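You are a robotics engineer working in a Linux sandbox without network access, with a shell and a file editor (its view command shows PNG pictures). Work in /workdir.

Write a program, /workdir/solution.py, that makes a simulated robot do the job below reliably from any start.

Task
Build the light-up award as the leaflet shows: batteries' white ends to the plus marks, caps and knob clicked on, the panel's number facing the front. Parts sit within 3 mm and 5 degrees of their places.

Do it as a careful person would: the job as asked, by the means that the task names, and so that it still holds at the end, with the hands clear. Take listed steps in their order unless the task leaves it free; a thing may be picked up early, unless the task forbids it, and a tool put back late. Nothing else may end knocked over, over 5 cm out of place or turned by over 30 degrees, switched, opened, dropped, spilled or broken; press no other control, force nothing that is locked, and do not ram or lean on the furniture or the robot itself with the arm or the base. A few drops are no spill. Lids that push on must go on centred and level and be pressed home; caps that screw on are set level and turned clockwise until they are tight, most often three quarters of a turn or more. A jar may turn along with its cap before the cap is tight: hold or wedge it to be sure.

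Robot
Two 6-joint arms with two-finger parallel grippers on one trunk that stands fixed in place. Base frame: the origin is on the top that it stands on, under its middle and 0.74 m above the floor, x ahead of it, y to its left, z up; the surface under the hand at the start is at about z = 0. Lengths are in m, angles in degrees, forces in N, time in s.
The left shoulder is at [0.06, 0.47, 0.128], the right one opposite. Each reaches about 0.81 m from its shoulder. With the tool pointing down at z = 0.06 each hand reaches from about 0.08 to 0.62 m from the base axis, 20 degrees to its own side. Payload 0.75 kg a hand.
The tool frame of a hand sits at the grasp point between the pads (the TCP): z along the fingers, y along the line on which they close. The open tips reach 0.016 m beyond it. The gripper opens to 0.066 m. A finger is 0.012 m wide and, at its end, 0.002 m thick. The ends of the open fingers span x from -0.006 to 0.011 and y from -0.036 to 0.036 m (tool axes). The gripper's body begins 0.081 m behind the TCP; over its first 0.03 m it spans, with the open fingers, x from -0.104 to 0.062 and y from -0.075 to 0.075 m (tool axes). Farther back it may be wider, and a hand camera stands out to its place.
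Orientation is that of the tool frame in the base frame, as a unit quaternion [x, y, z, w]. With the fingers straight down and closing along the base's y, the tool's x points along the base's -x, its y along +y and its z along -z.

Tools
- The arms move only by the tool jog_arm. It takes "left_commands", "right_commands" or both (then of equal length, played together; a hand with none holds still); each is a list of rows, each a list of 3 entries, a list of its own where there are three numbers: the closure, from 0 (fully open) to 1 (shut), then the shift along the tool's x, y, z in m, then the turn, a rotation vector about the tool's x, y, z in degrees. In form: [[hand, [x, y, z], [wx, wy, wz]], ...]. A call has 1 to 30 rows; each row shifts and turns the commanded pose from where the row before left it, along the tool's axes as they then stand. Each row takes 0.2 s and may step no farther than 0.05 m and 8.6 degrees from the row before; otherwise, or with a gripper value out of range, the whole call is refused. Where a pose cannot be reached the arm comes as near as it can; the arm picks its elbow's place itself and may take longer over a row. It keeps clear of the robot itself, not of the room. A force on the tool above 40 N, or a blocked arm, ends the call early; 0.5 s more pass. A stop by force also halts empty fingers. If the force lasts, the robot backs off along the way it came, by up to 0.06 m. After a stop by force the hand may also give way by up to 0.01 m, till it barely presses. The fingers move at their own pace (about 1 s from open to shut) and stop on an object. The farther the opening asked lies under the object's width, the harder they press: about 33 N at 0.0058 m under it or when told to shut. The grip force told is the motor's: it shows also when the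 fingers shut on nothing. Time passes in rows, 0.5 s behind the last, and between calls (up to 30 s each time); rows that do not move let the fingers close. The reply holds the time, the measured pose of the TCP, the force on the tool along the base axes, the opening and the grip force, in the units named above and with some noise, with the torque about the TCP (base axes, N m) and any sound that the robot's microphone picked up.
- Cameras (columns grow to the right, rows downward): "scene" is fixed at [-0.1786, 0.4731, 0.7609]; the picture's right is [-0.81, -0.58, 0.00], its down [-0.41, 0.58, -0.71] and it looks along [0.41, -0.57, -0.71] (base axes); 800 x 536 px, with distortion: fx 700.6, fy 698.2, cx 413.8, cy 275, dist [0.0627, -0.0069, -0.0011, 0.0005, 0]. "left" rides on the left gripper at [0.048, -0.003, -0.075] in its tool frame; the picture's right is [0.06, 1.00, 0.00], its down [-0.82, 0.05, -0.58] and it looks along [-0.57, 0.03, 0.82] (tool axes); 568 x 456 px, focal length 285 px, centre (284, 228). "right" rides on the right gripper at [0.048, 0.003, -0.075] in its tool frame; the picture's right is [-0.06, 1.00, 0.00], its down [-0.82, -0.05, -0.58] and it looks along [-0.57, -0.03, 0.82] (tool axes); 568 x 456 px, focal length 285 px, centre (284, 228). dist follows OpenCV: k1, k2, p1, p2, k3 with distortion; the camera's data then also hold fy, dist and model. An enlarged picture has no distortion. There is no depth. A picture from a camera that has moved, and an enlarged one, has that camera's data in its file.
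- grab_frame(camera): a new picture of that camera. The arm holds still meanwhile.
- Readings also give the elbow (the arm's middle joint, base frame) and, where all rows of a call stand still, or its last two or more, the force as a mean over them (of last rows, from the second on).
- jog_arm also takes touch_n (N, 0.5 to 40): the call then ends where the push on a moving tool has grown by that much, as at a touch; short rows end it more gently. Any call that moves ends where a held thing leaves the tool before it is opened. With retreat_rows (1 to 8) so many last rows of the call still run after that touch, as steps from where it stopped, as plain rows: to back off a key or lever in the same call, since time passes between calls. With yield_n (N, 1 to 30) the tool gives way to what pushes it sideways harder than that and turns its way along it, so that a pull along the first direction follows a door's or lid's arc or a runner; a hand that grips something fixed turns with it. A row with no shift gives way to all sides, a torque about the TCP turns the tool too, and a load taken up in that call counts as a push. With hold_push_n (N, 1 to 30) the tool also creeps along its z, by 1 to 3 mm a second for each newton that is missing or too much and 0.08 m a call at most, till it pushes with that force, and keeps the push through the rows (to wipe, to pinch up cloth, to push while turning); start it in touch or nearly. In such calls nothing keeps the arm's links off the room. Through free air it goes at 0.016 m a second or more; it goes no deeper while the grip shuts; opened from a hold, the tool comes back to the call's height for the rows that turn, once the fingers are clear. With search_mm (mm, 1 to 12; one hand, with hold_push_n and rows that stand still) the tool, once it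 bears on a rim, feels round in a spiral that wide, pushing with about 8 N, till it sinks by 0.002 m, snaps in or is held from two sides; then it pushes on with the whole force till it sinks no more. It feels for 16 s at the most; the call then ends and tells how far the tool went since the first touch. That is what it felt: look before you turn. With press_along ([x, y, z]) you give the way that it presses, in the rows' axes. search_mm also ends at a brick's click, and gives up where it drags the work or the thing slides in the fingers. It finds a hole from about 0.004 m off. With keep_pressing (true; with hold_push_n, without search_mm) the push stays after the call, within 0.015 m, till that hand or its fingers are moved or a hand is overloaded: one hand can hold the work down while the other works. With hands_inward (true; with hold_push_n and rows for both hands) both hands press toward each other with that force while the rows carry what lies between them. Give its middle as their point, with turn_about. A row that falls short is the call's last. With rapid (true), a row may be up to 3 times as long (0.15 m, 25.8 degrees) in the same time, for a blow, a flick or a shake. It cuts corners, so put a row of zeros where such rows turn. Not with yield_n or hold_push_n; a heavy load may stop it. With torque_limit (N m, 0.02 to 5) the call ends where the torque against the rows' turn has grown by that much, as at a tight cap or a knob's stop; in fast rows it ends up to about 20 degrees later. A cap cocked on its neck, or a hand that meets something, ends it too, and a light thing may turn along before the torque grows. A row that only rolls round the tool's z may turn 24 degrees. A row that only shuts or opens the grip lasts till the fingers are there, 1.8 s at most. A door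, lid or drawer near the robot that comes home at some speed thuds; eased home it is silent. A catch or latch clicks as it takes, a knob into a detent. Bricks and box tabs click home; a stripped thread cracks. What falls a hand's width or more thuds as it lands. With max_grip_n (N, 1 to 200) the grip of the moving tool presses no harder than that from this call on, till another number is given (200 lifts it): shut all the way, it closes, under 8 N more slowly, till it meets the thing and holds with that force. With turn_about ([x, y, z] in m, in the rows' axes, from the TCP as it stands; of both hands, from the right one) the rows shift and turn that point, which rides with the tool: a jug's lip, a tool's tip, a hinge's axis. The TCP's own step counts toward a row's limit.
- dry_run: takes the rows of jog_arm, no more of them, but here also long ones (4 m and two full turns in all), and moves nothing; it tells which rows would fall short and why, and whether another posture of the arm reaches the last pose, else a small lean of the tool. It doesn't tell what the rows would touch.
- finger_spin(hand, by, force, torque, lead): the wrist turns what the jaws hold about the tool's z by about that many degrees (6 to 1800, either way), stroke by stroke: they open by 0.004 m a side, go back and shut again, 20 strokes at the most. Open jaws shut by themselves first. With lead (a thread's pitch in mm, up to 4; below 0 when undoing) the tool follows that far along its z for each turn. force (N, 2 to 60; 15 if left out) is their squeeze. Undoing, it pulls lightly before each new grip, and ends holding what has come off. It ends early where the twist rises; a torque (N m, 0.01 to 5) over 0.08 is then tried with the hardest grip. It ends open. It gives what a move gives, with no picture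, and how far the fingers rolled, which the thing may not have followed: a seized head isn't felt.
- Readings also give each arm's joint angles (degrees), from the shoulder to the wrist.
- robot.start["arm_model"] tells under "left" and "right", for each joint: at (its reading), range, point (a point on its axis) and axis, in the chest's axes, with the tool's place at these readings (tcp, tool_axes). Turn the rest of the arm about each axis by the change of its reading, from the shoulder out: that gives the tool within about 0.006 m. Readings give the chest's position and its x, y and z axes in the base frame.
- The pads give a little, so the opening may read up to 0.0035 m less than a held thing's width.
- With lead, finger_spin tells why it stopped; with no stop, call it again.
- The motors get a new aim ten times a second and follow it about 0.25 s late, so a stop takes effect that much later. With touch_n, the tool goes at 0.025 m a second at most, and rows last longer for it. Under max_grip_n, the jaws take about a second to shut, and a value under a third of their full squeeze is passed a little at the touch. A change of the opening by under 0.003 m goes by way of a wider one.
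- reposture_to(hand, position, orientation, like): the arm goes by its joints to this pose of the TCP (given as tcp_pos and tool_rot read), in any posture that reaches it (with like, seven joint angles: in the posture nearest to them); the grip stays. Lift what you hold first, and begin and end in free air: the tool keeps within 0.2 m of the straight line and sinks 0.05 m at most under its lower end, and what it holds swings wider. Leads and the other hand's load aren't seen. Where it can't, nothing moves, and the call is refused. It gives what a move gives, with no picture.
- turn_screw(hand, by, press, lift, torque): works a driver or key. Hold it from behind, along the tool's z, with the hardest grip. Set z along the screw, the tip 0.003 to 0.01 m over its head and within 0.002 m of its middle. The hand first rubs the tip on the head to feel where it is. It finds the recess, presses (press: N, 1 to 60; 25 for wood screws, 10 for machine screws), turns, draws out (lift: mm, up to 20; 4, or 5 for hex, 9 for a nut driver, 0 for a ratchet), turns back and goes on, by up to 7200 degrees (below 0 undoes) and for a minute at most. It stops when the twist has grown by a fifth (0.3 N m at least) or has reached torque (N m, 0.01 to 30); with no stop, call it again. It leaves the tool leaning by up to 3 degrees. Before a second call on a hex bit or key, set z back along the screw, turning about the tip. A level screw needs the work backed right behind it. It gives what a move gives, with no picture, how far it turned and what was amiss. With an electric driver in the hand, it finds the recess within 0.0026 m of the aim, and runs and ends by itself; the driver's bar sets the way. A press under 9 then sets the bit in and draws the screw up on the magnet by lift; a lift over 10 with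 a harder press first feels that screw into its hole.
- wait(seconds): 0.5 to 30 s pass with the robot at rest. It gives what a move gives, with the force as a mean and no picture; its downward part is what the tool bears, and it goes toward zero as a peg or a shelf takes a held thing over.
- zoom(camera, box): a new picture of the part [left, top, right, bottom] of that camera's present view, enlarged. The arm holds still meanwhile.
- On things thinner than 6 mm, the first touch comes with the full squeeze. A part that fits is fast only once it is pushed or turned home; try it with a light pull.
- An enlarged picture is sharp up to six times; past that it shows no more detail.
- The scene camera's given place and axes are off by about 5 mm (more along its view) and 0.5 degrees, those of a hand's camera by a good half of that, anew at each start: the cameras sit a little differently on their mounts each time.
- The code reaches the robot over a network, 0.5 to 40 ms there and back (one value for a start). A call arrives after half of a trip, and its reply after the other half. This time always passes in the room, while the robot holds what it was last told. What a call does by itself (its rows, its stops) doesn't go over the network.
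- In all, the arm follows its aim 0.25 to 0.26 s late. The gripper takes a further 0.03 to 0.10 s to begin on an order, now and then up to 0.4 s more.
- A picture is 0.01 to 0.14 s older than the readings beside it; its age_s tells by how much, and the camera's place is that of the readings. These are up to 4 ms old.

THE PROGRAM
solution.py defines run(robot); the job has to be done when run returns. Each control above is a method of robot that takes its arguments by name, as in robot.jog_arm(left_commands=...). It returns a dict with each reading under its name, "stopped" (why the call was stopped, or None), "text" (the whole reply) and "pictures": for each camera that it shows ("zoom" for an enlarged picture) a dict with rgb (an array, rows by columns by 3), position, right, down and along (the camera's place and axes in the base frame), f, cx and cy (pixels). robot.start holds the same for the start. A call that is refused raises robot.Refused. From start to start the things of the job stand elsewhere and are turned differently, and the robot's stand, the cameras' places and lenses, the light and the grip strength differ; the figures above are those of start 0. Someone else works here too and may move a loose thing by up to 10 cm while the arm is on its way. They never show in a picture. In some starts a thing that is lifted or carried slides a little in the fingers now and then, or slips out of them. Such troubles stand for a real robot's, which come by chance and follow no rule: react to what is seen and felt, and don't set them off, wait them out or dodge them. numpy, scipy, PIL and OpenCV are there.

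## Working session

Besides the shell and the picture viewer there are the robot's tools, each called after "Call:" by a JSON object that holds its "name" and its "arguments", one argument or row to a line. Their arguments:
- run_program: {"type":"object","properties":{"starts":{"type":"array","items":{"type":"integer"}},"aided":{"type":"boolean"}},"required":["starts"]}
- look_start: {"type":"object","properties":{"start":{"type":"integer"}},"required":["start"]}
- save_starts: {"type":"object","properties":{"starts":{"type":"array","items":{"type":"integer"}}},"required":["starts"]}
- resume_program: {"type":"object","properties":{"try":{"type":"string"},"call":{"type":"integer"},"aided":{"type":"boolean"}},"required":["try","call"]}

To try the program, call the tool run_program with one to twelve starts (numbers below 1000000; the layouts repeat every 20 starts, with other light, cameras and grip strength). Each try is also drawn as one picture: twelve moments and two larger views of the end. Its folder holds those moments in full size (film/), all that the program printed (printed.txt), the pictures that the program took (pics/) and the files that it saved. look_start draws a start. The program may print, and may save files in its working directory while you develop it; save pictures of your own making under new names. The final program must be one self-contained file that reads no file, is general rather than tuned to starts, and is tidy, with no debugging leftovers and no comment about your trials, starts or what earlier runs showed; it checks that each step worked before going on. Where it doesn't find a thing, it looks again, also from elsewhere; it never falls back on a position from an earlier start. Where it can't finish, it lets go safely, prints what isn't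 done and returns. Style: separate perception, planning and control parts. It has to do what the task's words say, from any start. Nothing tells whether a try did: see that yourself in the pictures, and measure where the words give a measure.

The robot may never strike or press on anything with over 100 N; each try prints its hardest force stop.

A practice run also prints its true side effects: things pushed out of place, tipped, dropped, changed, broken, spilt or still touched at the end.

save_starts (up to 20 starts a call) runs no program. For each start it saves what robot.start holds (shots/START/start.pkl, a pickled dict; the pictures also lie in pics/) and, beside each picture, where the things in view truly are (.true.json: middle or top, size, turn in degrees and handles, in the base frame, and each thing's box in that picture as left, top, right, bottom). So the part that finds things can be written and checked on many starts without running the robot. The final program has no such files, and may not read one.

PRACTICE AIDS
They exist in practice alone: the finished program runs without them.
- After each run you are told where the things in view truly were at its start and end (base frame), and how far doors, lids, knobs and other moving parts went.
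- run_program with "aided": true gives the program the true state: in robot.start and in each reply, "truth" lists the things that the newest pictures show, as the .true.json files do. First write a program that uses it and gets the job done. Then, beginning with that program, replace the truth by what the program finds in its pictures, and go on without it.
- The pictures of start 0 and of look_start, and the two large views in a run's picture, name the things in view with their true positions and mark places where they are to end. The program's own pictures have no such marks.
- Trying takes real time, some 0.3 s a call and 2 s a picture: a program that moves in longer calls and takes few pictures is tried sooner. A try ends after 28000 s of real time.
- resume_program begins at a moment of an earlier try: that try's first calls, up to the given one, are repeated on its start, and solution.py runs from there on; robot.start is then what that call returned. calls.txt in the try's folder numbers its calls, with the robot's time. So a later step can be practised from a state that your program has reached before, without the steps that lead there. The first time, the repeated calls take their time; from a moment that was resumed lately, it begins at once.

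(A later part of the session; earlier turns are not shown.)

```bash
cd /workdir/dev && cat s22_find.py s25_cal.py s50_crew.py
```

```text
# ======================================================================================================================
# Perception: finding things by their paints, and confirming them by their edges
# ======================================================================================================================

CELL = 2 * MM
TABLE_AREA = (np.array([0.02, -0.72]), np.array([0.78, 0.72]))


def ramp(values, low, high):
    return np.clip((values - low) / (high - low), 0, 1)


def log_colours(tones):
    """Redness, yellowness and lightness, on scales on which the exposure and the colour cast only add a constant."""
    logs = np.log(tones - 15)
    return np.stack([logs[..., 0] - logs[..., 1], logs[..., 1] - logs[..., 2], logs.mean(axis=-1)], axis=-1)


def colour_cast(views):
    """The redness and yellowness that a camera gives to grey things."""
    colours = np.vstack([log_colours(view.tones[::6, ::6][view.valid[::6, ::6]]) for view in views])
    colours = colours[(colours[:, 2] > math.log(80)) & (colours[:, 2] < math.log(200)), :2]
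    cast = np.percentile(colours, 15, axis=0)
    for width in (0.1, 0.06, 0.04):
        cast = np.median(colours[np.linalg.norm(colours - cast, axis=1) < width], axis=0)
    return cast


def paint_share(paint, colours):
    """How much each colour, taken against the board's grey, looks like a paint."""
    red, yellow, light = np.moveaxis(colours, -1, 0)
    grey = 1 - ramp(np.hypot(red, yellow), 0.07, 0.15)
    return {'teal': lambda: ramp(-red, 0.06, 0.2),
            'brass': lambda: ramp(yellow, 0.38, 0.52),
            'pine': lambda: ramp(yellow, 0.2, 0.26) * (1 - ramp(yellow, 0.45, 0.55)),
            'walnut': lambda: ramp(red - yellow, 0.0, 0.07) * ramp(red, 0.1, 0.18),
            'white': lambda: grey * ramp(light, 0.12, 0.36),
            'paper': lambda: (1 - ramp(np.hypot(red, yellow), 0.1, 0.18)) * ramp(light, 0.1, 0.3),
            'dark': lambda: grey * ramp(-light, 0.12, 0.5)}[paint]()


def stencil(outline, yaw, half):
    """Weights whose sum over a chart is high where an outline is filled and its surroundings are not."""
    inside = np.zeros((2 * half + 1,) * 2, np.uint8)
    corners = outline @ rot_z(yaw)[:2, :2].T * MM / CELL + half
    cv2.fillConvexPoly(inside, (corners[:, ::-1] * 16).round().astype(np.int32), 1, shift=4)
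    apart = cv2.distanceTransform(1 - inside, cv2.DIST_L2, 3)
    around = (apart > 2) & (apart < 6)
    return (inside / inside.sum() - 1.2 * around / around.sum()).astype(np.float32)


def upright_trust(place, shift, tilt):
    """Like looseness, but with the doubts given along the room's axes."""
    axes = np.kron(np.eye(2), place[:3, :3])
    return axes.T @ looseness(shift, tilt) @ axes


def match_lying(view, kind, guesses, reach, doubts, blockers):
    """Finds a thing on the ground near some guesses; a round part that fits badly is tried in every way to lie."""
    def match(poses):
        return match_shape([view], kind.shape, poses, reach, upright_trust(poses[0], *doubts), blockers)

    fit = match(guesses)
    if kind in (CAP, KNOB) and fit.support < 0.85:
        spot = pose([*apply(guesses[0], kind.middle)[:2], apply(guesses[0], kind.skin)[:, 2].min()])
        other = max((match([spot @ yaw @ rest for yaw in ANY_YAW]) for rest in kind.lies), key=lambda fit: fit.support)
        if other.support > fit.support + 0.08:
            return other
    return fit


def board_lightness(view, cast):
    """How light the board would look in a view."""
    pixels = np.argwhere(view.valid[::8, ::8])[:, ::-1] * 8
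    flat = view.on_level(pixels, BOARD_TOP)[:, :2]
    on_table = ((flat > TABLE_AREA[0]) & (flat < TABLE_AREA[1])).all(axis=1)
    colours = log_colours(view.tones[pixels[:, 1], pixels[:, 0]])[on_table if on_table.any() else slice(None)]
    return np.percentile(colours[:, 2] - 0.15 * ramp(colours[:, 1] - cast[1], 0.05, 0.15), 45)


class Chart:
    """Some views of the table, laid together as a map of colours in which things are sought."""

    HEIGHT = 11 * MM
    LEAST_PAINT, LEAST_SUPPORT = 0.12, 0.55

    def __init__(self, bench, views, area=TABLE_AREA, least_merit=0.0):
        self.views, self.screens, self.least_merit = views, bench.screens(), least_merit
        low, high = np.maximum(area[0], TABLE_AREA[0]), np.minimum(area[1], TABLE_AREA[1])
        flat = np.moveaxis(np.mgrid[low[0]:high[0]:CELL, low[1]:high[1]:CELL], 0, -1)
        self.ground = np.dstack([flat, bench.ground(flat)])
        self.layers, self.weights = [], np.full(flat.shape[:2], 1e-3)
        points = self.ground + Z_AXIS * self.HEIGHT
        for view in views:
            view = view.coarser(points.mean(axis=(0, 1)), CELL / 2).without(self.screens)
            pixels, cast = view.project(points), bench.casts[view.source]
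            shown = view.shows(pixels)
            if shown.any():
                colours = log_colours(view.sample(pixels)[shown]) - np.r_[cast, board_lightness(view, cast)]
                weight = unit(points[shown] - view.eye)[:, 2] ** 4
                self.layers.append((shown, weight, colours.astype(np.float32)))
                self.weights[shown] += weight

    def paint(self, name):
        total = np.zeros_like(self.weights)
        for shown, weight, colours in self.layers:
            total[shown] += weight * paint_share(name, colours)
        return (total / self.weights).astype(np.float32)

    def spots(self, kind):
        """The places where the paints look most like the kind: (score, frame on the ground), best first."""
        paints = [self.paint(name) for name, _ in kind.patches]
        extent = max(np.linalg.norm(outline, axis=1).max() for _, outline in kind.patches) * MM
        best, yaws = np.full(self.weights.shape, -1, np.float32), np.zeros(self.weights.shape)
        for yaw in kind.yaws:
            scores = [np.maximum(cv2.filter2D(paint, -1, stencil(outline, yaw, int(extent / CELL) + 7),
                                              borderType=cv2.BORDER_CONSTANT), 0)
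                      for paint, (_, outline) in zip(paints, kind.patches)]
            score = scores[0] * (0.5 + 0.5 * scores[-1] if len(scores) > 1 else 1)
            yaws[score > best] = yaw
            best = np.maximum(best, score)
        while best.max() > self.LEAST_PAINT:
            index = np.unravel_index(best.argmax(), best.shape)
            yield float(best[index]), pose(self.ground[index], rot_z(yaws[index]))
            apart = np.linalg.norm(self.ground[..., :2] - self.ground[index][:2], axis=2)
            best[apart < max(0.6 * extent, 0.014)] = -1

    def best_views(self, kind, place, count):
        """The views that show most of a placed thing, and show it largest."""
        points = apply(place, kind.shape.edges[::5, :3])

        def merit(view):
            shown = view.shows(view.project(points)) & ~view.hidden(points, self.screens)
            ray = place[:3, 3] - view.eye
            return shown.mean() ** 3 * view.focal * -unit(ray)[2] / np.linalg.norm(ray)

        merits = np.array([merit(view) for view in self.views])
        return [self.views[index] for index in np.argsort(-merits)[:count] if merits[index] > 0]

    def confirm(self, kind, spot):
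        """The best fit of the kind's edges near a spot."""
        yaws = (0, -4 * DEG, 4 * DEG) if len(kind.yaws) > 1 else (0,)
        guesses = [spot @ pose(rotation=rot_z(yaw)) @ rest for rest in kind.rests for yaw in yaws]
        doubts = [0.02, 0.02, 0.004], np.array([2, 2, 10]) * DEG
        fits = [match_lying(view, kind, guesses, 0.008 + 0.1 * kind.radius, doubts, self.screens)
                for view in self.best_views(kind, guesses[0], 2)]
        return max(fits, key=lambda fit: fit.support * fit.count, default=None)

    def find(self, kind, taken=()):
        """The fit of the likeliest thing of a kind that is none of some things already found, or None."""
        def free(place):
            return not any(thing.covers(apply(place, kind.middle)) for thing in taken)

        best, best_merit = None, self.least_merit
        for score, spot in itertools.islice((option for option in self.spots(kind) if free(option[1])), 5):
            if score <= best_merit:
                break
            fit = self.confirm(kind, spot)
            if fit is None or fit.support < self.LEAST_SUPPORT or not free(fit.place):
                continue
            if score * fit.support ** 2 > best_merit:
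                best, best_merit = fit, score * fit.support ** 2
        return best


def measure(views, shape, guess, reach, trust, blockers=(), turns=((0, 0, 0),)):
    """Finds a shape within a reach of a guessed pose, trying it turned about its middle (degrees, the room's axes)."""
    middle = apply(guess, shape.corners().mean(axis=0))
    guesses = [pose(middle, turn(np.array(degrees) * DEG)) @ pose(-middle) @ guess for degrees in turns]
    return match_shape(views, shape, guesses, reach, trust, blockers)


def led_glow(view, place):
    """How strongly the row of yellow LEDs shows on a bar at a pose; not a number where that face is out of sight."""
    along = np.arange(-4 * LED_PITCH, 4 * LED_PITCH)
    points = apply(place, np.array([[(x, y, LED_LEVEL) for y in along] for x in (-1.5, 0, 1.5)]) * MM)
    pixels = view.project(points)
    shown = view.shows(pixels)
    if shown.mean() < 0.6 or unit(view.eye - points.mean(axis=(0, 1))) @ place[:3, 2] < 0.35:
        return math.nan
    yellow = log_colours(view.sample(pixels))[..., 1]
    return abs((shown * (yellow - yellow[shown].mean()) * np.exp(2j * math.pi * along / LED_PITCH)).sum()) / shown.sum()


def wrong_way_round(view, place):
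    """Whether a battery shows its teal end where its white one should be."""
    spots = np.array([[(x, end * y, 5) for x in (-3, 0, 3) for y in range(12, 22)] for end in (-1, 1)]) * MM
    white_end, teal_end = log_colours(view.sample(view.project(apply(place, spots))))[..., 0].mean(axis=1)
    return white_end < teal_end - 0.05


def upright(kind, place):
    """The pose of a thing, with a battery's arbitrary roll taken out."""
    if kind is not BATTERY:
        return place
    return place @ pose(rotation=rot_y(math.atan2(place[2, 0], place[2, 2])))


# ======================================================================================================================
# Perception: calibrating the arms on the base
# ======================================================================================================================

class HandView(View):
    """A picture of a hand's camera, with the joint readings from which its pose follows."""

    def __init__(self, picture, arm, reading, opening):
        super().__init__(picture['rgb'], None, picture['f'], np.array([picture['cx'], picture['cy']]) - PIXEL_MIDDLE,
                         source=arm.side)
        self.arm, self.reading, self.opening = arm, reading, opening
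        self.repose()

    def repose(self):
        self.tool = self.arm.tool(self.reading + self.arm.offsets)
        self.camera = self.tool @ self.arm.mount
        self.riders, self.valid = [], np.ones_like(self.valid)
        self.add_riders(fingers_at(inverse(self.arm.mount), self.opening))


def whitener(information, shift, tilt):
    """Scales a pose error to standard deviations, given a fit's information and a floor of doubt."""
    return np.linalg.cholesky(np.linalg.inv(np.linalg.inv(information) + np.linalg.inv(looseness(shift, tilt)))).T


def sight_fingers(views):
    """The camera's pose on the tool as the open fingers show it, and the whitener of its error."""
    both = Shape()
    both.edges = np.vstack([finger.edges + np.r_[place[:3, 3], np.zeros(11)]
                            for finger, place in fingers_at(np.eye(4), views[0].opening)])
    mount = views[0].arm.mount
    plain = [View(view.rgb, mount, view.focal, view.centre) for view in views]
    starts = [pose(np.array([x, y, 0]) * MM) for x in (-4, 0, 4) for y in (-4, 0, 4)]
    trust = looseness(4 * MM, 0.4 * DEG)
    best = max((fit_shape(plain[::2], both, start, np.eye(4), trust, reaches=(12, 8, 6, 4, 3)) for start in starts),
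               key=lambda fit: fit.support)
    fit = fit_shape(plain, both, best.place, np.eye(4), trust, reaches=(3, 2, 2))
    return inverse(fit.place) @ mount, whitener(fit.information, 0.4 * MM, 0.3 * DEG)


class Calibration:
    """Solves for both arms' joint offsets and camera mounts, and for the base's place, from sightings of the base."""

    DOUBT = np.r_[[2 * DEG] * 6, [3 * MM] * 3, [0.3 * DEG] * 3]
    BASE_DOUBT = np.array([0.05, 0.05, 10 * DEG])

    def __init__(self, arms, base):
        self.arms, self.given_mounts = arms, [arm.mount.copy() for arm in arms]
        self.first_guess = pose([*base[:2, 3], BOARD_TOP], rot_z(heading(base[:3, 0])))
        self.base = self.first_guess
        self.sightings, self.fingers = [], {}
        self.unknowns = np.zeros(27)

    def sight(self, view, guess):
        """Adds a view, if it shows the base near a guessed pose."""
        if view.share_shown(apply(guess, BASE.edges[:, :3])) < 0.45:
            return
        ray = unit(guess[:3, 3] - view.eye)
        guesses = [pose(guess[:3, 3] + ray * depth, turn(ray * roll * DEG) @ guess[:3, :3])
                   for roll in (0, -3, 3, -6, 6) for depth in (0, -0.012, 0.012)]
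        fit = match_shape([view], BASE, guesses, 0.04, looseness(0.03, 6 * DEG))
        if fit.support > 0.72 and fit.count > 300:
            self.sightings.append((self.arms.index(view.arm), view.reading, inverse(view.camera) @ fit.place,
                                   whitener(fit.information, 0.4 * MM, 0.08 * DEG)))

    def count(self, arm):
        return sum(self.arms[sighting[0]] is arm for sighting in self.sightings)

    def unpack(self, unknowns):
        x, y, yaw = unknowns[24:] * self.BASE_DOUBT
        values = unknowns[:24].reshape(2, 12) * self.DOUBT
        mounts = [stepped(np.eye(4), value[6:]) @ given for value, given in zip(values, self.given_mounts)]
        return values[:, :6], mounts, self.first_guess @ pose([x, y, 0], rot_z(yaw))

    def errors(self, unknowns):
        offsets, mounts, base = self.unpack(unknowns)
        errors = [unknowns]
        for index, reading, seen, scale in self.sightings:
            camera = self.arms[index].tool(reading + offsets[index]) @ mounts[index]
            errors.append(scale @ step_between(camera @ seen, base))
        for arm, (mount, scale) in self.fingers.items():
            errors.append(scale @ step_between(np.eye(4), mount @ inverse(mounts[self.arms.index(arm)])))
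        return np.concatenate(errors)

    def solve(self):
        for loss in ('linear', 'cauchy'):
            self.unknowns = least_squares(self.errors, self.unknowns, loss=loss, f_scale=3, max_nfev=6).x
        offsets, mounts, self.base = self.unpack(self.unknowns)
        for arm, offset, mount in zip(self.arms, offsets, mounts):
            arm.offsets, arm.mount = offset, mount


# ======================================================================================================================
# Control: both arms at the table, getting about and looking around
# ======================================================================================================================

class Crew:
    """The two hands: one works while the other waits to the side, or watches."""

    def __init__(self, robot, bench):
        self.bench = bench
        left, right = self.hands = [Hand(robot, side) for side in ('left', 'right')]
        left.partner, right.partner = right, left
        self.arms = [hand.arm for hand in self.hands]

    def nearest_first(self, point):
        return sorted(self.hands, key=lambda hand: np.linalg.norm(hand.arm.shoulder - point))

    def mover(self, hand, shunned=()):
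        other = hand.partner
        obstacles = Obstacles(self.bench.solids(but=[hand.held, other.held]), [*other.body(), *other.load(), *shunned])
        return Mover(hand.arm, obstacles, hand.width, apply(hand.hold, hand.held.kind.skin) if hand.held else None)

    def try_going(self, hand, tool):
        goal = hand.arm.reach(tool, -2 * DEG)
        legs = goal is not None and self.mover(hand).route(hand.joints, goal)
        if legs:
            hand.follow(*legs)
        return bool(legs)

    def go(self, hand, tool):
        if not self.try_going(hand, tool):
            self.park(hand.partner)
            self.park(hand)
            if not self.try_going(hand, tool):
                raise Setback(f'the {hand.side} arm finds no free way')

    def park(self, hand):
        place = pose([0.27, hand.arm.shoulder[1], 0.28], DOWN)
        if np.linalg.norm(difference(hand.tool, place)[:3]) > 0.04:
            self.try_going(hand, place)

    def tour(self, hand, tools, count=99):
        """Pictures from up to so many of some poses."""
        self.park(hand.partner)
        if not self.try_going(hand, raised(hand.tool, 0.03 if hand.tool[2, 3] < 0.1 else 0)):
            self.park(hand)
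        hand.open_to(FULL_OPENING)
        return list(itertools.islice((hand.look() for tool in tools if self.try_going(hand, tool)), count))

    def view_from(self, hand, points, screens, *angles, shunned=()):
        """Takes a hand to a vantage from which nothing screens some points; False if there is none."""
        poses = vantage_poses(self.mover(hand, shunned), (points.min(axis=0) + points.max(axis=0)) / 2, *angles)
        clear = (tool for tool in poses if hand.share_seen(tool, points, screens) > 0.9)
        return any(self.try_going(hand, tool) for tool in itertools.islice(clear, 8))


class Scout:
    """Calibrates the arms and finds the things."""

    LED_GLOW = 0.015
    BAR_RESTS = (AS_IT_IS, BAR_ON_ITS_SIDE, HALF_TURN @ BAR_ON_ITS_SIDE, BAR_UPSIDE_DOWN)       # the likeliest first

    def __init__(self, crew):
        self.crew, self.bench = crew, crew.bench
        self.chance = np.random.default_rng(0)

    def survey(self):
        for hand in self.crew.hands:
            self.crew.park(hand)
        tours = [self.crew.tour(hand, survey_poses(hand.arm)) for hand in self.crew.hands]
        for hand, views in zip(self.crew.hands, tours):
            self.bench.casts[hand.side] = colour_cast(views)
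        calibration = self.calibrate_roughly(tours)
        views = tours[0] + tours[1]
        self.place_fixtures(views)
        for hand in self.crew.hands[::-1]:
            for count in (2, 5, 3, 3):
                if calibration.count(hand.arm) < 6 or count in (2, 5):
                    for view in self.look_over(hand, self.bench.base.place[:3, 3], count):
                        calibration.sight(view, calibration.base)
                        views.append(view)
                    calibration.solve()
        self.bench.base.place = calibration.base
        self.place_fixtures(views)
        self.place_parts(self.bench.parts, Chart(self.bench, views))

    def look_over(self, hand, target, count):
        return self.crew.tour(hand, varied_poses(hand.arm, target, self.chance), count)

    def calibrate_roughly(self, tours):
        for _ in range(3):
            fits = [Chart(self.bench, views).find(BASE_KIND) for views in tours]
            if any(fits):
                break
            for hand, views in zip(self.crew.hands, tours):
                views += self.look_over(hand, self.chance.uniform([0.2, -0.15, 0], [0.4, 0.15, 0]), 4)
        else:
            raise Setback('the base is not to be seen')
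        best = max(filter(None, fits), key=lambda fit: fit.support * fit.count)
        calibration = Calibration(self.crew.arms, best.place)
        for fit, views in zip(fits, tours):
            calibration.fingers[views[0].arm] = sight_fingers(views)
            for view in views:
                calibration.sight(view, (fit or best).place)
        calibration.solve()
        self.bench.base.place = calibration.base
        return calibration

    def place_fixtures(self, views):
        for view in views:
            view.repose()
        self.bench.leaflet.place = None
        for thing in (self.bench.leaflet, *self.bench.of_kind(COVER), *self.bench.of_kind(PANEL)):
            self.place(thing, Chart(self.bench, views))

    def place(self, thing, chart):
        alike = COVER if thing.kind is PANEL else thing.kind        # the cover's plinth looks much like the stand
        taken = [other for other in self.bench.of_kind(alike) if other is not thing and other.sure]
        fit = chart.find(SOUGHT_AS.get(thing.kind, thing.kind), taken)
        thing.sure = fit is not None
        if fit:
            thing.place = self.bench.grounded(thing.kind, fit.place)
        if thing.kind is PANEL:
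            self.bench.stand.place = thing.place

    def place_parts(self, parts, chart):
        for thing in parts:
            self.place(thing, chart)
        for thing in parts:
            if thing.kind is BAR and thing.sure:
                self.find_leds(thing, chart.best_views(ROD, thing.place, 5))

    def search(self, thing):
        """Looks for a part around where it was last seen, then all over the table."""
        if thing.place is not None:
            last = thing.place[:3, 3]
            views = self.look_over(self.crew.nearest_first(last)[0], last, 4)
            self.place_parts([thing], Chart(self.bench, views, (last[:2] - 0.2, last[:2] + 0.2), least_merit=0.18))
        if not thing.sure:
            self.review()
        if not thing.sure:
            raise Setback(f'the {thing.kind.name} is not to be seen')

    def review(self):
        """Looks all over the table again, from a little elsewhere, and finds all loose parts anew."""
        views = []
        for hand in self.crew.hands:
            aside = self.chance.uniform([-0.03, -0.04, 0], [0.03, 0.04, 0.03])
            views += self.crew.tour(hand, [shifted(tool, aside) for tool in survey_poses(hand.arm)])
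        loose = [thing for thing in self.bench.parts if thing.seat is None]
        for thing in loose:
            thing.sure = False
        self.place_parts(loose, Chart(self.bench, views))

    def find_leds(self, bar, views):
        """Finds out which way up the bar lies: by the face that shows its LEDs, or else by those that show none."""
        glows, bar.sure = np.full(len(self.BAR_RESTS), math.nan), False
        for view in itertools.chain(views, self.looks_around(bar)):
            fit = measure([view], ROD.shape, bar.place, 12 * MM, looseness([0.01, 0.01, 0.003], 1 * DEG))
            if fit.support > 0.5:
                glows = np.fmax(glows, [led_glow(view, fit.place @ rest) for rest in self.BAR_RESTS])
            if (glows > self.LED_GLOW).any():
                break
        likeliest = np.where(np.isnan(glows), self.LED_GLOW, glows).argmax()
        bar.place, bar.sure = bar.place @ self.BAR_RESTS[likeliest], True

    def looks_around(self, bar):
        """Close pictures of the bar's top and of both its sides, as far as a hand can get them."""
        points, across = apply(bar.place, BAR.skin), heading(bar.place[:3, 0])
        for side, dips in ((0, (45, 55, 35)), (180, (45, 55, 35)), (90, (80, 70))):
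            azimuths = across + (side + np.array([0, -20, 20, -35, 35])) * DEG
            for hand in self.crew.nearest_first(bar.place[:3, 3]):
                self.crew.park(hand.partner)
                if self.crew.view_from(hand, points, self.bench.placed(but=[bar]), azimuths, np.array(dips) * DEG,
                                       (0.2, 0.27)):
                    yield hand.look_at(points, 0.025)
                    break
```

```bash
cd /workdir/dev && cat s55_gauge.py s60_job.py
```

```text
# ======================================================================================================================
# Perception at work: measuring a part in the fingers, and its seat
# ======================================================================================================================

def weigh_up(hand):
    """Measures how the held part sits between the fingers, where it may have slid or turned."""
    shape, place = hand.load()[0]
    axes = np.kron(np.eye(2), hand.hold[:3, :3])
    best = None
    for reach, swings in ((4, (0,)), (12, (0, -6, 6, -14, 14, -24, 24))):
        view = hand.look_at(apply(place, shape.corners()), (reach + 2) * MM)
        trust = axes.T @ looseness(np.array([reach / 2, 1, reach / 2]) * MM, np.array([1, reach, 1]) * DEG) @ axes
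        fit = measure([view], shape, view.tool @ hand.hold, reach * MM, trust, turns=np.outer(swings, view.tool[:3, 1]))
        if best is None or fit.support > best[0] + 0.05:
            best = fit.support, inverse(view.tool) @ fit.place
        if best[0] > 0.78:
            break
    if best[0] < 0.5:
        raise Setback(f'the {hand.held.kind.name} does not sit in the fingers as it should')
    hand.hold = best[1]


class Gauge:
    """Measures a held part and its seat with the holding hand's own camera, so that the arm's errors drop out."""

    def __init__(self, crew, hand, kind, seat):
        self.crew, self.bench, self.hand, self.kind = crew, crew.bench, hand, kind
        self.base = self.bench.base.place       # as this hand's readings have it
        self.seat = self.aimed = seat           # in the base's frame: as drawn, and as seen

    def entry(self):
        """The tool's pose when the part first meets its seat."""
        return self.base @ raised(self.aimed, self.kind.lead_in) @ inverse(self.hand.hold)

    def foot(self):
        return apply(self.hand.hold, self.kind.foot)

    def built_in(self, *kinds):
        return [(thing.kind.shape, self.base @ thing.seat) for thing in self.bench.parts
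                if thing.seat is not None and thing.kind in kinds]

    def sight_from_above(self):
        weigh_up(self.hand)
        if self.kind is not COVER:      # it hides the base, which was therefore sighted with the empty hand
            self.sight_base()
        if self.kind in (CAP, KNOB):
            self.sight_pin()

    def sight_from_near(self):
        weigh_up(self.hand)
        if self.kind in (BAR, BATTERY):
            self.sight_base()

    def find_base(self, view, reach, trust, blockers):
        """The base's pose by its own edges or, once that is on, by those of the cover."""
        if self.bench.covered:
            shape, offset = COVER.shape, COVER.seats[0]
            screens = self.built_in(CAP, KNOB) + [(pin, self.base) for pin in PIN_SHAPES]
        else:
            shape, offset, screens = BASE, AS_IT_IS, self.built_in(BAR, BATTERY)
        for scale in (1, 2.5):
            fit = measure([view], shape, self.base @ offset, scale * reach, trust / scale ** 2, screens + blockers)
            if fit.support > 0.6:
                break
        if fit.support < 0.45 or fit.count < 30:
            raise Setback('the base is not where it should be')
        return fit.place @ inverse(offset)

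    def sight_base(self):
        view = self.hand.look()
        self.base = self.find_base(view, 6 * MM, looseness(2 * MM, 0.7 * DEG), self.hand.load())
        return view

    def sight_pin(self):
        """Aims at the pin itself: the cover, by which the base was found, has some play around the pins."""
        pin = min(PIN_SHAPES, key=lambda pin: np.linalg.norm(pin.corners().mean(axis=0) - self.seat[:3, 3]))
        view = self.hand.look_at(apply(self.base, pin.corners()), 8 * MM)
        fit = measure([view], pin, self.base, 2.5 * MM, looseness(np.array([1, 1, 0.15]) * MM, 0.01 * DEG),
                      self.hand.load())
        if fit.support > 0.5 and fit.count > 10:
            self.aimed = inverse(self.base) @ fit.place @ self.seat

    def find_part(self, view, kind, seat):
        """Where a part is that should be in a seat, both in the base's frame; None unless it is near there."""
        screens = [(BASE, self.base)] if kind in (BAR, BATTERY) else []
        down, up = (measure([view], kind.shape, self.base @ raised(seat, height), 6 * MM, looseness(3 * MM, 3 * DEG),
                            screens) for height in (0, kind.lead_in))
        fit = up if up.support > down.support + 0.05 else down
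        return upright(kind, inverse(self.base) @ fit.place) if fit.support > 0.55 else None

    def sight_part(self):
        """Where the part is once it has been let go."""
        return self.find_part(self.hand.look() if self.kind is COVER else self.sight_base(), self.kind, self.aimed)


class Onlooker(Gauge):
    """The hand that holds the panel sees it only edge-on, so the other hand's camera measures it against the cover.
    The panel's edges are faint, and it takes two vantages to tell its distance."""

    AZIMUTHS = np.array([[60, 52, 67, 45, 74], [108, 101, 115, 122, 130]]) * DEG       # from the front
    DIPS = np.array([28, 21, 36, 45]) * DEG
    DISTANCES = (0.22, 0.26, 0.19, 0.31)

    def __init__(self, *job):
        super().__init__(*job)
        self.watcher = self.hand.partner
        self.vantages = list(heading(self.base[:3, 0]) - np.sign(self.watcher.arm.shoulder[1]) * self.AZIMUTHS)

    def carrier(self):
        """The frame in which the panel is at rest."""
        return self.hand.tool if self.hand.held else self.base

    def outline(self, panel):
        return np.vstack([apply(self.base @ COVER.seats[0], COVER.shape.corners()),
                          apply(panel, PANEL.shape.corners())])

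    def take_vantage(self, azimuths):
        lowered = [(shape, raised(place, -self.kind.lead_in - SIGHTING_HEIGHT)) for shape, place in self.hand.body()]
        points = self.outline(self.base @ raised(self.seat, self.kind.lead_in))
        return self.crew.view_from(self.watcher, points, self.bench.screens(), azimuths, self.DIPS, self.DISTANCES,
                                   shunned=lowered + [(PANEL.shape, self.base @ self.seat)])

    def picture(self, guess):
        """A view of the cover and of the panel near a guessed pose; guess and view are in the carrier's frame."""
        view = self.watcher.look_at(self.outline(self.carrier() @ guess), 0.02)
        seen_base = self.find_base(view, 12 * MM, looseness(8 * MM, 1.5 * DEG), self.hand.body())
        view.camera = self.base @ inverse(seen_base) @ view.camera
        view.riders += [(shape, inverse(view.camera) @ place)
                        for shape, place in self.hand.body() + self.built_in(COVER)]
        view.camera = inverse(self.carrier()) @ view.camera
        return view

    def watch(self, guess, reach):
        """The panel's pose in the carrier's frame, or None unless it is near a guess."""
        self.watcher.open_to(FULL_OPENING)
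        views = [self.picture(guess) for azimuths in self.vantages if self.take_vantage(azimuths)]
        self.vantages.reverse()
        if not views:
            raise Setback('the other hand finds no place from which to watch the panel')
        swings = np.outer((0, -3, 3, -7, 7, -12, 12), guess[:3, 0])
        fit = measure(views, PANEL.shape, guess, reach, looseness(reach / 2, 2 * DEG), turns=swings)
        return fit.place if fit.support > 0.45 else None

    def sight_held(self, reach):
        hold = self.watch(self.hand.hold, reach)
        if hold is None:
            raise Setback('the panel does not sit in the fingers as it should')
        self.hand.hold = hold

    def sight_from_above(self):
        self.sight_held(14 * MM)

    def sight_from_near(self):
        self.sight_held(4 * MM)

    def sight_part(self):
        return self.watch(self.seat, 14 * MM)


# ======================================================================================================================
# The job
# ======================================================================================================================

TRIES = 10              # handlings and setbacks for one seat
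REPEAT_COST = 1.5       # the surcharge on a hand for each try that it has had at a part, after the first
DITHERS = ((0, 0), (0.7, 0), (-0.7, 0), (0, 0), (0, 0.6), (0, -0.6))    # mm along and across the jaws, by approach


def squared_up(hold, grip):
    """A part's pose in the tool's frame once the jaws have centred it and turned it flat against them."""
    across = grip.holding[:3, 1]
    rotation = turn_onto(hold[:3, :3] @ across, Y_AXIS) @ hold[:3, :3]
    pinched = apply(grip.holding, FINGERTIPS)
    return pose(apply(hold, pinched) * [1, 0, 1] - rotation @ pinched, rotation)


def sits_in(kind, seat, place):
    """Whether a part at a place is down in a seat, within what the seat's play and the camera's error explain."""
    if place is None:
        return False
    miss = min((difference(seat @ twin, place, kind.middle) for twin in kind.twins), key=lambda miss: abs(miss[5]))
    height = (apply(place, kind.skin)[:, 2] - apply(seat, kind.skin)[:, 2]).max()
    return np.linalg.norm(miss[:2]) < 4.5 * MM and abs(miss[5]) < 10 * DEG and height < 4 * MM


class Builder:
    """Takes the leaflet's steps in their order, and repeats one that did not work."""

    def __init__(self, robot):
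        self.bench = Bench()
        self.crew = Crew(robot, self.bench)
        self.scout = Scout(self.crew)
        self.uses = collections.Counter()       # of each arm, since the last part was built in

    def build(self):
        if not any(self.attempt('finding the kit', self.scout.survey) for _ in range(3)):
            raise Setback('the kit was not found')
        tries = collections.Counter()
        while self.bench.open_seats():
            kind, index = step = self.bench.open_seats()[0]
            tries[step] += 1
            if tries[step] > TRIES:
                raise Setback(f'fitting the {kind.name} did not work')
            self.attempt(f'fitting the {kind.name}', self.advance, kind, kind.seats[index])

    def attempt(self, title, step, *arguments):
        try:
            self.free_hands()
            step(*arguments)
        except Setback as setback:
            print(f'While {title}, {setback}.')
            return False
        return True

    def choose(self, kind, seat):
        """The loose part that is easiest to bring to a seat, and the first handling on its way."""
        loose = [thing for thing in self.bench.of_kind(kind) if thing.seat is None]
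        for thing in loose:
            if not thing.sure:
                self.scout.search(thing)
        arms = {arm: REPEAT_COST * max(self.uses[arm] - 1, 0) for arm in self.crew.arms}
        ways = [(thing, plan_way(arms, self.bench, thing, self.bench.base.place @ seat)) for thing in loose]
        thing, handling = min(ways, key=lambda way: way[1].cost if way[1] else math.inf)
        if handling is None:
            self.scout.review()
            raise Setback('no hand can get at it')
        self.uses[handling.arm] += 1
        return thing, handling

    def advance(self, kind, seat):
        """Brings a loose part one handling nearer to a seat."""
        thing, handling = self.choose(kind, seat)
        hand = self.crew.hands[self.crew.arms.index(handling.arm)]
        self.crew.park(hand.partner)
        gauge = (Onlooker if kind is PANEL else Gauge)(self.crew, hand, kind,
                                                       inverse(self.bench.base.place) @ handling.goal)
        if kind is COVER and handling.final and not sits_in(kind, handling.goal, thing.place):
            self.look_inside(hand, gauge, handling.goal @ handling.grip.holding)
        hand.grip, thing.place = handling.grip, handling.start
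        self.sight_loose(hand, thing)
        if handling.final and sits_in(kind, handling.goal, thing.place):
            self.verify(hand, thing, gauge, hand.snaps)
        elif handling.final:
            self.pick(hand, thing)
            self.insert(hand, thing, gauge)
        else:
            self.pick(hand, thing)
            self.set_down(hand, handling.goal @ inverse(hand.hold))

    def look_inside(self, hand, gauge, tool):
        """Sights the base from above the pose at which the cover will hide it, and checks what is built into it."""
        self.crew.go(hand, raised(tool, COVER.lead_in + SIGHTING_HEIGHT))
        hand.open_to(FULL_OPENING)
        view = gauge.sight_base()
        for thing in self.bench.parts:
            if thing.seat is not None and view.share_shown(apply(gauge.base @ thing.seat, thing.kind.skin)) > 0.6:
                if gauge.find_part(view, thing.kind, thing.seat) is None:
                    thing.seat, thing.sure = None, False
                    raise Setback(f'the {thing.kind.name} under it is not in its seat')

    # ---- taking a part, and putting it down

    def sight_loose(self, hand, thing):
        """Hovers over a loose part and measures where it lies."""
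        kind, last = STAND if thing.kind is PANEL else thing.kind, thing.place
        hand.open_to(hand.grip.taking)
        self.crew.go(hand, raised(last @ hand.grip.closing, HOVER))
        view = hand.look_at(apply(last, kind.shape.corners()), 16 * MM)
        guesses = [pose(last[:3, 3], rot_z(yaw * DEG) @ last[:3, :3])
                   for yaw in ((0,) if kind in (CAP, KNOB) else (0, -5, 5))]
        doubts = [0.01, 0.01, 0.003], np.array([1.5, 1.5, 6]) * DEG
        fit = match_lying(view, kind, guesses, 13 * MM, doubts, self.bench.placed([thing, self.bench.stand]))
        if fit.support < 0.55:
            thing.sure = False
            raise Setback('it is no longer where it was seen')
        thing.place = upright(kind, fit.place)
        if kind is BATTERY and wrong_way_round(view, thing.place):
            thing.place = thing.place @ HALF_TURN
            raise Setback('it lies the other way round')
        shift = difference(last, thing.place, kind.middle)
        if np.linalg.norm(shift[:3]) > 8 * MM or np.linalg.norm(shift[3:]) > 9 * DEG:
            raise Setback('it does not lie quite as it was seen')

    def pick(self, hand, thing):
        grip = hand.grip
        goal = thing.place @ grip.closing
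        hand.slide(raised(goal, 0.02))
        hand.aim(goal, FINGERTIPS, tolerance((1.8, 1.8, 4), 2.5), 3 * MM)
        if hand.sink_to(goal, FINGERTIPS, 1 * MM) < 4 * MM:
            hand.shut()
        if abs(hand.width + 1.5 * MM - grip.width) > 3.5 * MM:
            hand.open_to(grip.taking)
            hand.rise(HOVER)
            thing.sure = False
            raise Setback('the fingers did not get it')
        hand.held, hand.taken_at = thing, hand.tool
        hand.hold = squared_up(inverse(hand.tool) @ thing.place, grip)
        if thing.kind is PANEL:
            hand.rise(HOVER)
        else:
            hand.rise(SIGHTING_HEIGHT)
            weigh_up(hand)

    def set_down(self, hand, goal):
        """Lowers the held part, with the tool at a goal, until it touches; the fingers leave it lengthwise."""
        thing = hand.held
        rim = raised(goal, STAND_DEPTH * MM * (thing.kind is PANEL))
        self.crew.go(hand, raised(rim, SIGHTING_HEIGHT))
        hand.aim(rim, FINGERTIPS, tolerance(4, 1.5), 6 * MM)
        if thing.kind is PANEL:
            hand.feel_in(rim, apply(hand.hold, PANEL.foot), tolerance((1, 2, 50), 4, thing.place))
        hand.push_down(hand.TOUCH, goal[2, 3] - 15 * MM)
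        if thing.kind is not PANEL:
            thing.place = upright(thing.kind, hand.tool @ hand.hold)
            thing.sure = thing.kind is not BAR and angle_between(thing.place[:3, 2], Z_AXIS) < 8 * DEG
        hand.open_to(hand.grip.leaving)
        hand.slide(hand.tool @ pose([0, 0, -HOVER]))

    def free_hands(self):
        """Puts back what a hand still holds after a setback, and notes where anything fell that it lost."""
        for hand in self.crew.hands:
            if hand.held and hand.still_holds():
                self.set_down(hand, hand.taken_at)
            elif hand.held:
                self.write_off(hand.held, hand.tool @ hand.hold)
                hand.open_to(hand.grip.taking)

    def write_off(self, thing, near):
        """Notes that a part has to be sought, under a pose; the panel can be taken only from its stand."""
        thing.sure = False
        if thing.kind is not PANEL:
            thing.place = pose([*near[:2, 3], self.bench.ground(near[:2, 3])], near[:3, :3])

    # ---- building a part in

    def insert(self, hand, thing, gauge):
        kind, snaps = thing.kind, hand.snaps
        self.crew.go(hand, raised(gauge.entry(), SIGHTING_HEIGHT))
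        for dither in DITHERS:
            try:
                if self.approach(hand, gauge, rot_z(heading(hand.tool[:3, 0]))[:, :2] @ dither * MM):
                    break
            except Setback as setback:
                print(f'While bringing in the {kind.name}, {setback}.')
                if not hand.still_holds():
                    break
            hand.rise(SIGHTING_HEIGHT - hand.height_over(gauge.entry(), gauge.foot()))
            if np.linalg.norm(tolerance(10, 12) @ difference(AS_IT_IS, hand.hold @ hand.grip.holding, FINGERTIPS)) > 1:
                raise Setback('it has slid too far in the fingers')
        else:
            raise Setback('it does not go in')
        self.write_off(thing, hand.tool @ hand.hold)
        if kind is PANEL:
            self.leave_upright(hand, gauge)
        hand.open_to(hand.grip.leaving)
        hand.rise(HOVER)
        self.verify(hand, thing, gauge, snaps)

    def approach(self, hand, gauge, aside):
        """One try at bringing the held part down into its seat and pushing it home."""
        kind = gauge.kind
        for _ in range(3):
            gauge.sight_from_above()
            if np.linalg.norm(tolerance(8, 4) @ difference(hand.tool, raised(gauge.entry(), SIGHTING_HEIGHT))) < 1:
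                break
            hand.slide(raised(gauge.entry(), SIGHTING_HEIGHT))
        hand.aim(gauge.entry(), gauge.foot(), tolerance((1.5, 1.5, 4), (1, 1, kind.play[4] + 0.3)), 10 * MM)
        hand.sink_to(gauge.entry(), gauge.foot(), 7 * MM)
        gauge.sight_from_near()
        entry, foot = shifted(gauge.entry(), aside), gauge.foot()
        if not hand.feel_in(entry, foot, tolerance((*kind.play[:2], 100), kind.play[2:], gauge.base)):
            return False
        snapped = hand.push_down(kind.push, entry[2, 3] - kind.lead_in - 8 * MM)
        return snapped or hand.height_over(entry, foot) + kind.lead_in < 2.5 * MM

    def leave_upright(self, hand, gauge):
        """The slot has play enough for the panel to stay leaning; between barely open fingers it rights itself."""
        for _ in range(5):
            hand.open_to(hand.grip.width + 2.5 * MM)
            hand.open_to(hand.grip.leaving)
            place = gauge.sight_part()
            lean = 0.0 if place is None else difference(gauge.seat, place, PANEL.middle)[0]
            if abs(lean) < 1.5 * MM:
                break
            goal = shifted(hand.tool, -0.6 * lean * gauge.base[:3, 0])
            hand.home_in(goal, FINGERTIPS, tolerance((0.6, 3, 10), 5, gauge.base), joints=hand.FINE_JOINTS)

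    def verify(self, hand, thing, gauge, snaps):
        """Looks whether a part that was let go sits in its seat, and presses one home that has not snapped in."""
        kind = thing.kind
        place = gauge.sight_part()
        over_seat = place is not None and np.linalg.norm(place[:2, 3] - gauge.aimed[:2, 3]) < 4.5 * MM
        if kind.clicks and over_seat and (hand.snaps == snaps or not sits_in(kind, gauge.aimed, place)):
            self.press(hand, gauge)
            place = gauge.sight_part()
        if place is None:
            raise Setback('it is not to be seen in its seat')
        thing.place, thing.sure = self.bench.base.place @ place, True
        if not sits_in(kind, gauge.aimed, place):
            raise Setback('it is not down in its seat')
        thing.place, thing.seat = self.bench.base.place @ gauge.seat, gauge.seat
        self.uses.clear()

    def press(self, hand, gauge):
        """Presses on the top of a part with the shut fingers."""
        goal = pose(apply(gauge.base @ gauge.aimed, gauge.kind.top), hand.tool[:3, :3]) @ pose(-FINGERTIPS)
        hand.shut()
        hand.aim(goal, FINGERTIPS, tolerance((1.5, 1.5, 4), 10), 12 * MM)
        hand.push_down(gauge.kind.push + 6, goal[2, 3] - 6 * MM)
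        hand.rise(HOVER)
        hand.open_to(hand.grip.taking)

    # ---- the end

    def stand_clear(self):
        """Lets go of anything still held, at worst on what lies under it, and takes both hands out of the way."""
        with contextlib.suppress(Setback):
            self.free_hands()
        for hand in sorted(self.crew.hands, key=lambda hand: hand.tool[2, 3]):
            with contextlib.suppress(Setback):
                if hand.held:
                    hand.push_down(hand.TOUCH, 0.0)
                    hand.open_to(hand.grip.taking)
                self.crew.park(hand)

    def undone(self):
        return [thing.kind.name for thing in self.bench.parts if thing.seat is None]


def run(robot):
    builder = Builder(robot)
    try:
        builder.build()
    except (Setback, robot.Refused) as trouble:
        print(f'Giving up: {trouble}.')
    builder.stand_clear()
    print(f"Not built in: {', '.join(builder.undone())}." if builder.undone() else 'The award is built.')
```

```bash
cd /workdir/dev && cat s30_plan.py s32_grasp.py
```

```text
# ======================================================================================================================
# Planning: clearance, routes and places to look from
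# ======================================================================================================================

HORIZON = 0.04       # clearances beyond this all count the same
TRAVEL_CLEARANCE = 0.02
STRAY_TOP = BOARD_TOP + 0.012       # as high as things may lie that have been moved unseen
HAND_SKIN = HAND.skin(14 * MM)
FINGER_SKINS = {side: np.vstack([finger.solids[0].skin(4 * MM), finger.skin(10 * MM)])
                for side, finger in FINGERS.items()}


class Obstacles:
    """Placed shapes that are in the way, and those that are to be given a wide berth."""

    def __init__(self, placed, shunned=(), above=-math.inf):
        solids = [(solid, place, berth) for group, berth in ((placed, 0.0), (shunned, 0.025))
                  for shape, place in group for solid in shape.solids
                  if apply(place, solid.corners)[:, 2].max() > above]
        self.planes = [solid.planes @ inverse(place) - [0, 0, 0, berth] for solid, place, berth in solids]
        self.low = np.array([apply(place, solid.corners).min(axis=0) - berth for solid, place, berth in solids])
        self.high = np.array([apply(place, solid.corners).max(axis=0) + berth for solid, place, berth in solids])

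    def gap(self, points, radius=0.0, least=HORIZON):
        """How near balls around the points come to anything, if that is nearer than the least so far."""
        apart = np.maximum(self.low - points.max(axis=0), points.min(axis=0) - self.high).max(axis=1) - radius
        for index in np.argsort(apart):
            if apart[index] >= least:
                break
            planes = self.planes[index]
            gap = (points @ planes[:, :3].T + planes[:, 3]).max(axis=1).min() - radius
            least = min(least, max(gap, apart[index]))
        return least


class Mover:
    """An arm among obstacles, with its jaws at some opening and perhaps a load (points in the tool's frame)."""

    def __init__(self, arm, obstacles, opening, load=None):
        self.arm, self.obstacles, self.load = arm, obstacles, load
        self.fingers = [skin + [0, side * opening / 2, 0] for side, skin in FINGER_SKINS.items()]

    def clearance(self, joints, enough=HORIZON):
        points, _, tool = self.arm.chain(joints)
        least = self.obstacles.gap(np.linspace(points[2], points[3], 6), 0.055, enough)
        least = self.obstacles.gap(apply(tool, HAND_SKIN), 0.005, least)
        for skin in self.fingers + ([] if self.load is None else [self.load]):
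            least = self.obstacles.gap(apply(tool, skin), 0.0, least)
        return least

    def headroom(self, joints, enough=HORIZON):
        """The clearance, also from whatever may lie about on the table."""
        riding = np.vstack(self.fingers + ([] if self.load is None else [self.load]))
        return self.clearance(joints, min(enough, apply(self.arm.tool(joints), riding)[:, 2].min() - STRAY_TOP))

    def exits(self, joints):
        """Ways up from a posture into free air: straight up, back along the fingers, by the shoulder, or aslant."""
        tool, needed = self.arm.tool(joints), min(self.clearance(joints), 0.008) - 0.002
        lever = np.linalg.norm(tool[:2, 3] - self.arm.shoulder[:2])
        styles = (lambda rise: self.arm.reach(raised(tool, rise), -3 * DEG),
                  lambda rise: self.arm.reach(tool @ pose([0, 0, -rise]), -3 * DEG),
                  lambda rise: joints - np.eye(6)[1] * rise / max(lever, 0.3),
                  lambda rise: self.arm.reach(shifted(tool, [0.4 * rise, 0, rise]), -3 * DEG),
                  lambda rise: self.arm.reach(shifted(tool, [-0.4 * rise, 0, rise]), -3 * DEG))
        found = [[joints]] if self.headroom(joints) >= TRAVEL_CLEARANCE else []
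        for style in styles:
            path = [joints]
            for count in range(1, 17):
                after = style(count * 0.015)
                if after is None or np.abs(after - path[-1]).max() > 25 * DEG:
                    break
                if self.clearance(after, needed) < needed:
                    break
                path = path + [after]
                if count in (1, 2, 3, 5, 7, 10, 13, 16) and self.headroom(after) >= TRAVEL_CLEARANCE:
                    found.append(path)
        return found

    def crossing(self, first, last, needed):
        """The joints turned evenly from one posture to another, or None if that comes too near to something."""
        reach = np.array([0.6, 0.6, 0.5, 0.25, 0.25, 0.15])
        count = math.ceil(max(np.linalg.norm((last - first) * reach) / 0.025, 1))
        path = list(np.linspace(first, last, count + 1)[1:])
        middle_first = sorted(range(count - 1), key=lambda index: abs(index - count / 2))
        return path if all(self.headroom(path[index], needed) >= needed for index in middle_first) else None

    def route(self, start, goal):
        """Legs of a path that keeps clear of everything, each a list of postures; None if there is none."""
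        needed = min(self.headroom(start), self.headroom(goal), TRAVEL_CLEARANCE)
        near = np.abs(goal - start).max() < 12 * DEG
        direct = self.crossing(start, goal, 0.8 * needed if near and needed > 0 else TRAVEL_CLEARANCE)
        if direct:
            return [direct]
        pairs = sorted(itertools.product(self.exits(start), self.exits(goal)),
                       key=lambda pair: len(pair[0]) + len(pair[1]))
        for out, back in pairs:
            across = self.crossing(out[-1], back[-1], TRAVEL_CLEARANCE)
            if across:
                return [leg for leg in (out[1:], across, back[-2::-1]) if leg]
        return None


def straight_path(arm, start, goal, step=0.01):
    """Postures that take the tool straight to a goal, or None if one is out of reach."""
    first = arm.tool(start)
    between = step_between(first, goal)
    count = math.ceil(max(np.linalg.norm(between[:3]) / step, np.linalg.norm(between[3:]) / (4 * DEG), 1))
    path = [arm.reach(blend(first, goal, share), -4 * DEG) for share in np.arange(1, count + 1) / count]
    return None if any(joints is None for joints in path) else path


CLEAR_RAY = unit([-0.2, 0, 1])      # in the tool's axes: the middle of what a hand's camera sees above the fingertips


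def looking_at(arm, target, ray, yaw, distance):
    """The tool pose from which the hand's camera sees a target along a ray, with the picture turned by a yaw."""
    upright = rot_z(yaw) @ DOWN
    rotation = turn_onto(upright @ CLEAR_RAY, ray) @ upright
    return pose(target - unit(ray) * distance - rotation @ arm.mount[:3, 3], rotation)


def survey_poses(arm):
    """High poses from which a hand's camera sees its half of the table."""
    side = np.sign(arm.shoulder[1])
    rows = ((0.13, 0.15), (0.27, 0.2), (0.41, 0.26), (0.56, 0.29))
    poses = []
    for (y, eye_y), order in (((0.4, 0.38), 1), ((0.11, 0.17), -1)):
        for x, eye_x in rows[::order]:
            ray = np.array([x - eye_x, 0, -0.37])
            tool = looking_at(arm, np.array([x, side * eye_y, 0]), ray, 0.0, np.linalg.norm(ray))
            poses.append(tool)
    return poses


def varied_poses(arm, target, chance):
    """A long, varied series of poses that show a target from well above it."""
    for _ in range(3000):
        ray = np.r_[chance.uniform(-0.8, 0.8, 2), -1]
        tool = looking_at(arm, target, ray, chance.uniform(-100, 100) * DEG, chance.uniform(0.22, 0.32))
        if tool[2, 3] > 0.185 and arm.reach(tool, 3 * DEG) is not None:
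            yield tool


def vantage_poses(mover, target, azimuths, dips, distances):
    """Free poses from which a hand's camera sees a target; the earlier angles and distances are preferred."""
    options = itertools.product(enumerate(azimuths), enumerate(dips), enumerate(distances))
    for option in sorted(options, key=lambda option: sum(rank for rank, _ in option)):
        azimuth, dip, distance = (value for _, value in option)
        for yaw in range(0, 360, 30):
            tool = looking_at(mover.arm, target, rot_z(azimuth) @ rot_y(dip) @ X_AXIS, yaw * DEG, distance)
            joints = mover.arm.reach(tool, 3 * DEG)
            if joints is not None and mover.headroom(joints) > TRAVEL_CLEARANCE:
                yield tool


# ======================================================================================================================
# Planning: which hand takes a part, and how
# ======================================================================================================================

HOVER = 0.04                    # the height above a grasp from which the hand looks at a part
SIGHTING_HEIGHT = 0.025         # the height above a seat's rim from which a held part is measured against it
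DETOUR_COST = 2.0

# Start and goal are poses of the part; a handling that is not final ends at a stop on the board.
Handling = collections.namedtuple('Handling', 'arm grip start goal cost final', defaults=[False])


def strain(mover, tool):
    """How awkward it is to come down to a tool pose; infinite where it cannot be done."""
    postures = [mover.arm.reach(raised(tool, height), 2 * DEG) for height in (0, 4 * MM, HOVER / 2, HOVER + 0.01)]
    if any(joints is None for joints in postures) or mover.clearance(postures[0], 1 * MM) < 1 * MM:
        return math.inf
    gap = HORIZON
    for joints in postures[1:]:
        gap = mover.clearance(joints, gap)
    return (3.5 * MM / max(gap, 1e-6)) ** 4 + (6 * DEG / min(mover.arm.leeway(joints) for joints in postures)) ** 2


def easiest(mover, places, tool):
    """The least strain with which the tool can take a pose on a part at one of some places, and that place."""
    return min(((strain(mover, place @ tool), place) for place in places), key=lambda option: option[0],
               default=(math.inf, None))


def plan_handling(arms, obstacles, grips, starts, goals, bound=20.0):
    """The easiest way to bring a part from one of some poses to one of some others in one go, or None.
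    The arms come each with a surcharge for using it."""
    best = None
    for grip, arm in itertools.product(grips, arms):
        cost = grip.cost + arms[arm]
        if cost >= bound:
            continue
        taking, start = easiest(Mover(arm, obstacles, grip.taking), starts, grip.closing)
        if cost + taking < bound:
            leaving, goal = easiest(Mover(arm, obstacles, grip.leaving), goals, grip.holding)
            if cost + taking + leaving < bound:
                bound = cost + taking + leaving
                best = Handling(arm, grip, start, goal, bound)
    return best


def free_spots(bench, thing, count):
    """Frames on the board, at various yaws, where a thing could lie with room around it; near to the base first."""
    around = Obstacles(bench.solids(but=[thing]), above=BOARD_TOP + 1 * MM)
    grid = sorted(itertools.product((-105, -55, 0, 55, 105), range(-300, 301, 50)), key=lambda spot: math.hypot(*spot))
    centres = [bench.base.place @ at(*spot) for spot in grid]
    roomy = [centre for centre in centres if around.gap(raised(centre, 3 * MM)[None, :3, 3]) > 0.03]
    spots = [centre @ yaw for centre in roomy for yaw in ANY_YAW[::3]]
    skins = [apply(spot @ thing.kind.rests[0], thing.kind.skin) for spot in spots]
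    return [spot for spot, skin in zip(spots, skins)
            if around.gap(skin) > 0.015 and bench.ground(skin[:, :2]).all()][:count]


def plan_toppling(arms, bench, thing):
    """A handling that takes a fallen part and sets it down rolled past its tipping point."""
    kind = thing.kind
    fall = max(kind.falls, key=lambda fall: fall.rest[2, :3] @ thing.place[2, :3])
    tipped = raised(fall.tipped, 4 * MM - apply(fall.tipped, kind.skin)[:, 2].min())
    return plan_handling(arms, Obstacles(bench.solids(but=[thing])), fall.grips,
                         [thing.place @ twin for twin in kind.twins],
                         [spot @ tipped for spot in free_spots(bench, thing, 160)], bound=30.0)


def plan_way(arms, bench, thing, seat):
    """The first handling on a part's easiest way to a seat, or None."""
    kind, obstacles = thing.kind, Obstacles(bench.solids(but=[thing]))
    if kind.falls and thing.place[2, 2] < 0.7:
        return plan_toppling(arms, bench, thing)

    def between(start, goal, bound):
        return plan_handling(arms, obstacles, kind.grips, [start @ twin for twin in kind.twins],
                             [goal @ twin for twin in kind.twins], bound)

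    direct = between(thing.place, seat, 20.0)
    best, bound = (direct._replace(final=True), direct.cost) if direct else (None, 20.0)
    for spot in free_spots(bench, thing, 80) if kind is not PANEL else ():
        stop = spot @ kind.rests[0]
        onward = between(stop, seat, min(bound - DETOUR_COST - 1, 3 + max(arms.values())))
        first = onward and between(thing.place, stop, bound - DETOUR_COST - onward.cost)
        if first:
            best = first._replace(cost=first.cost + onward.cost + DETOUR_COST)
            bound = best.cost - 0.2
    return best
```

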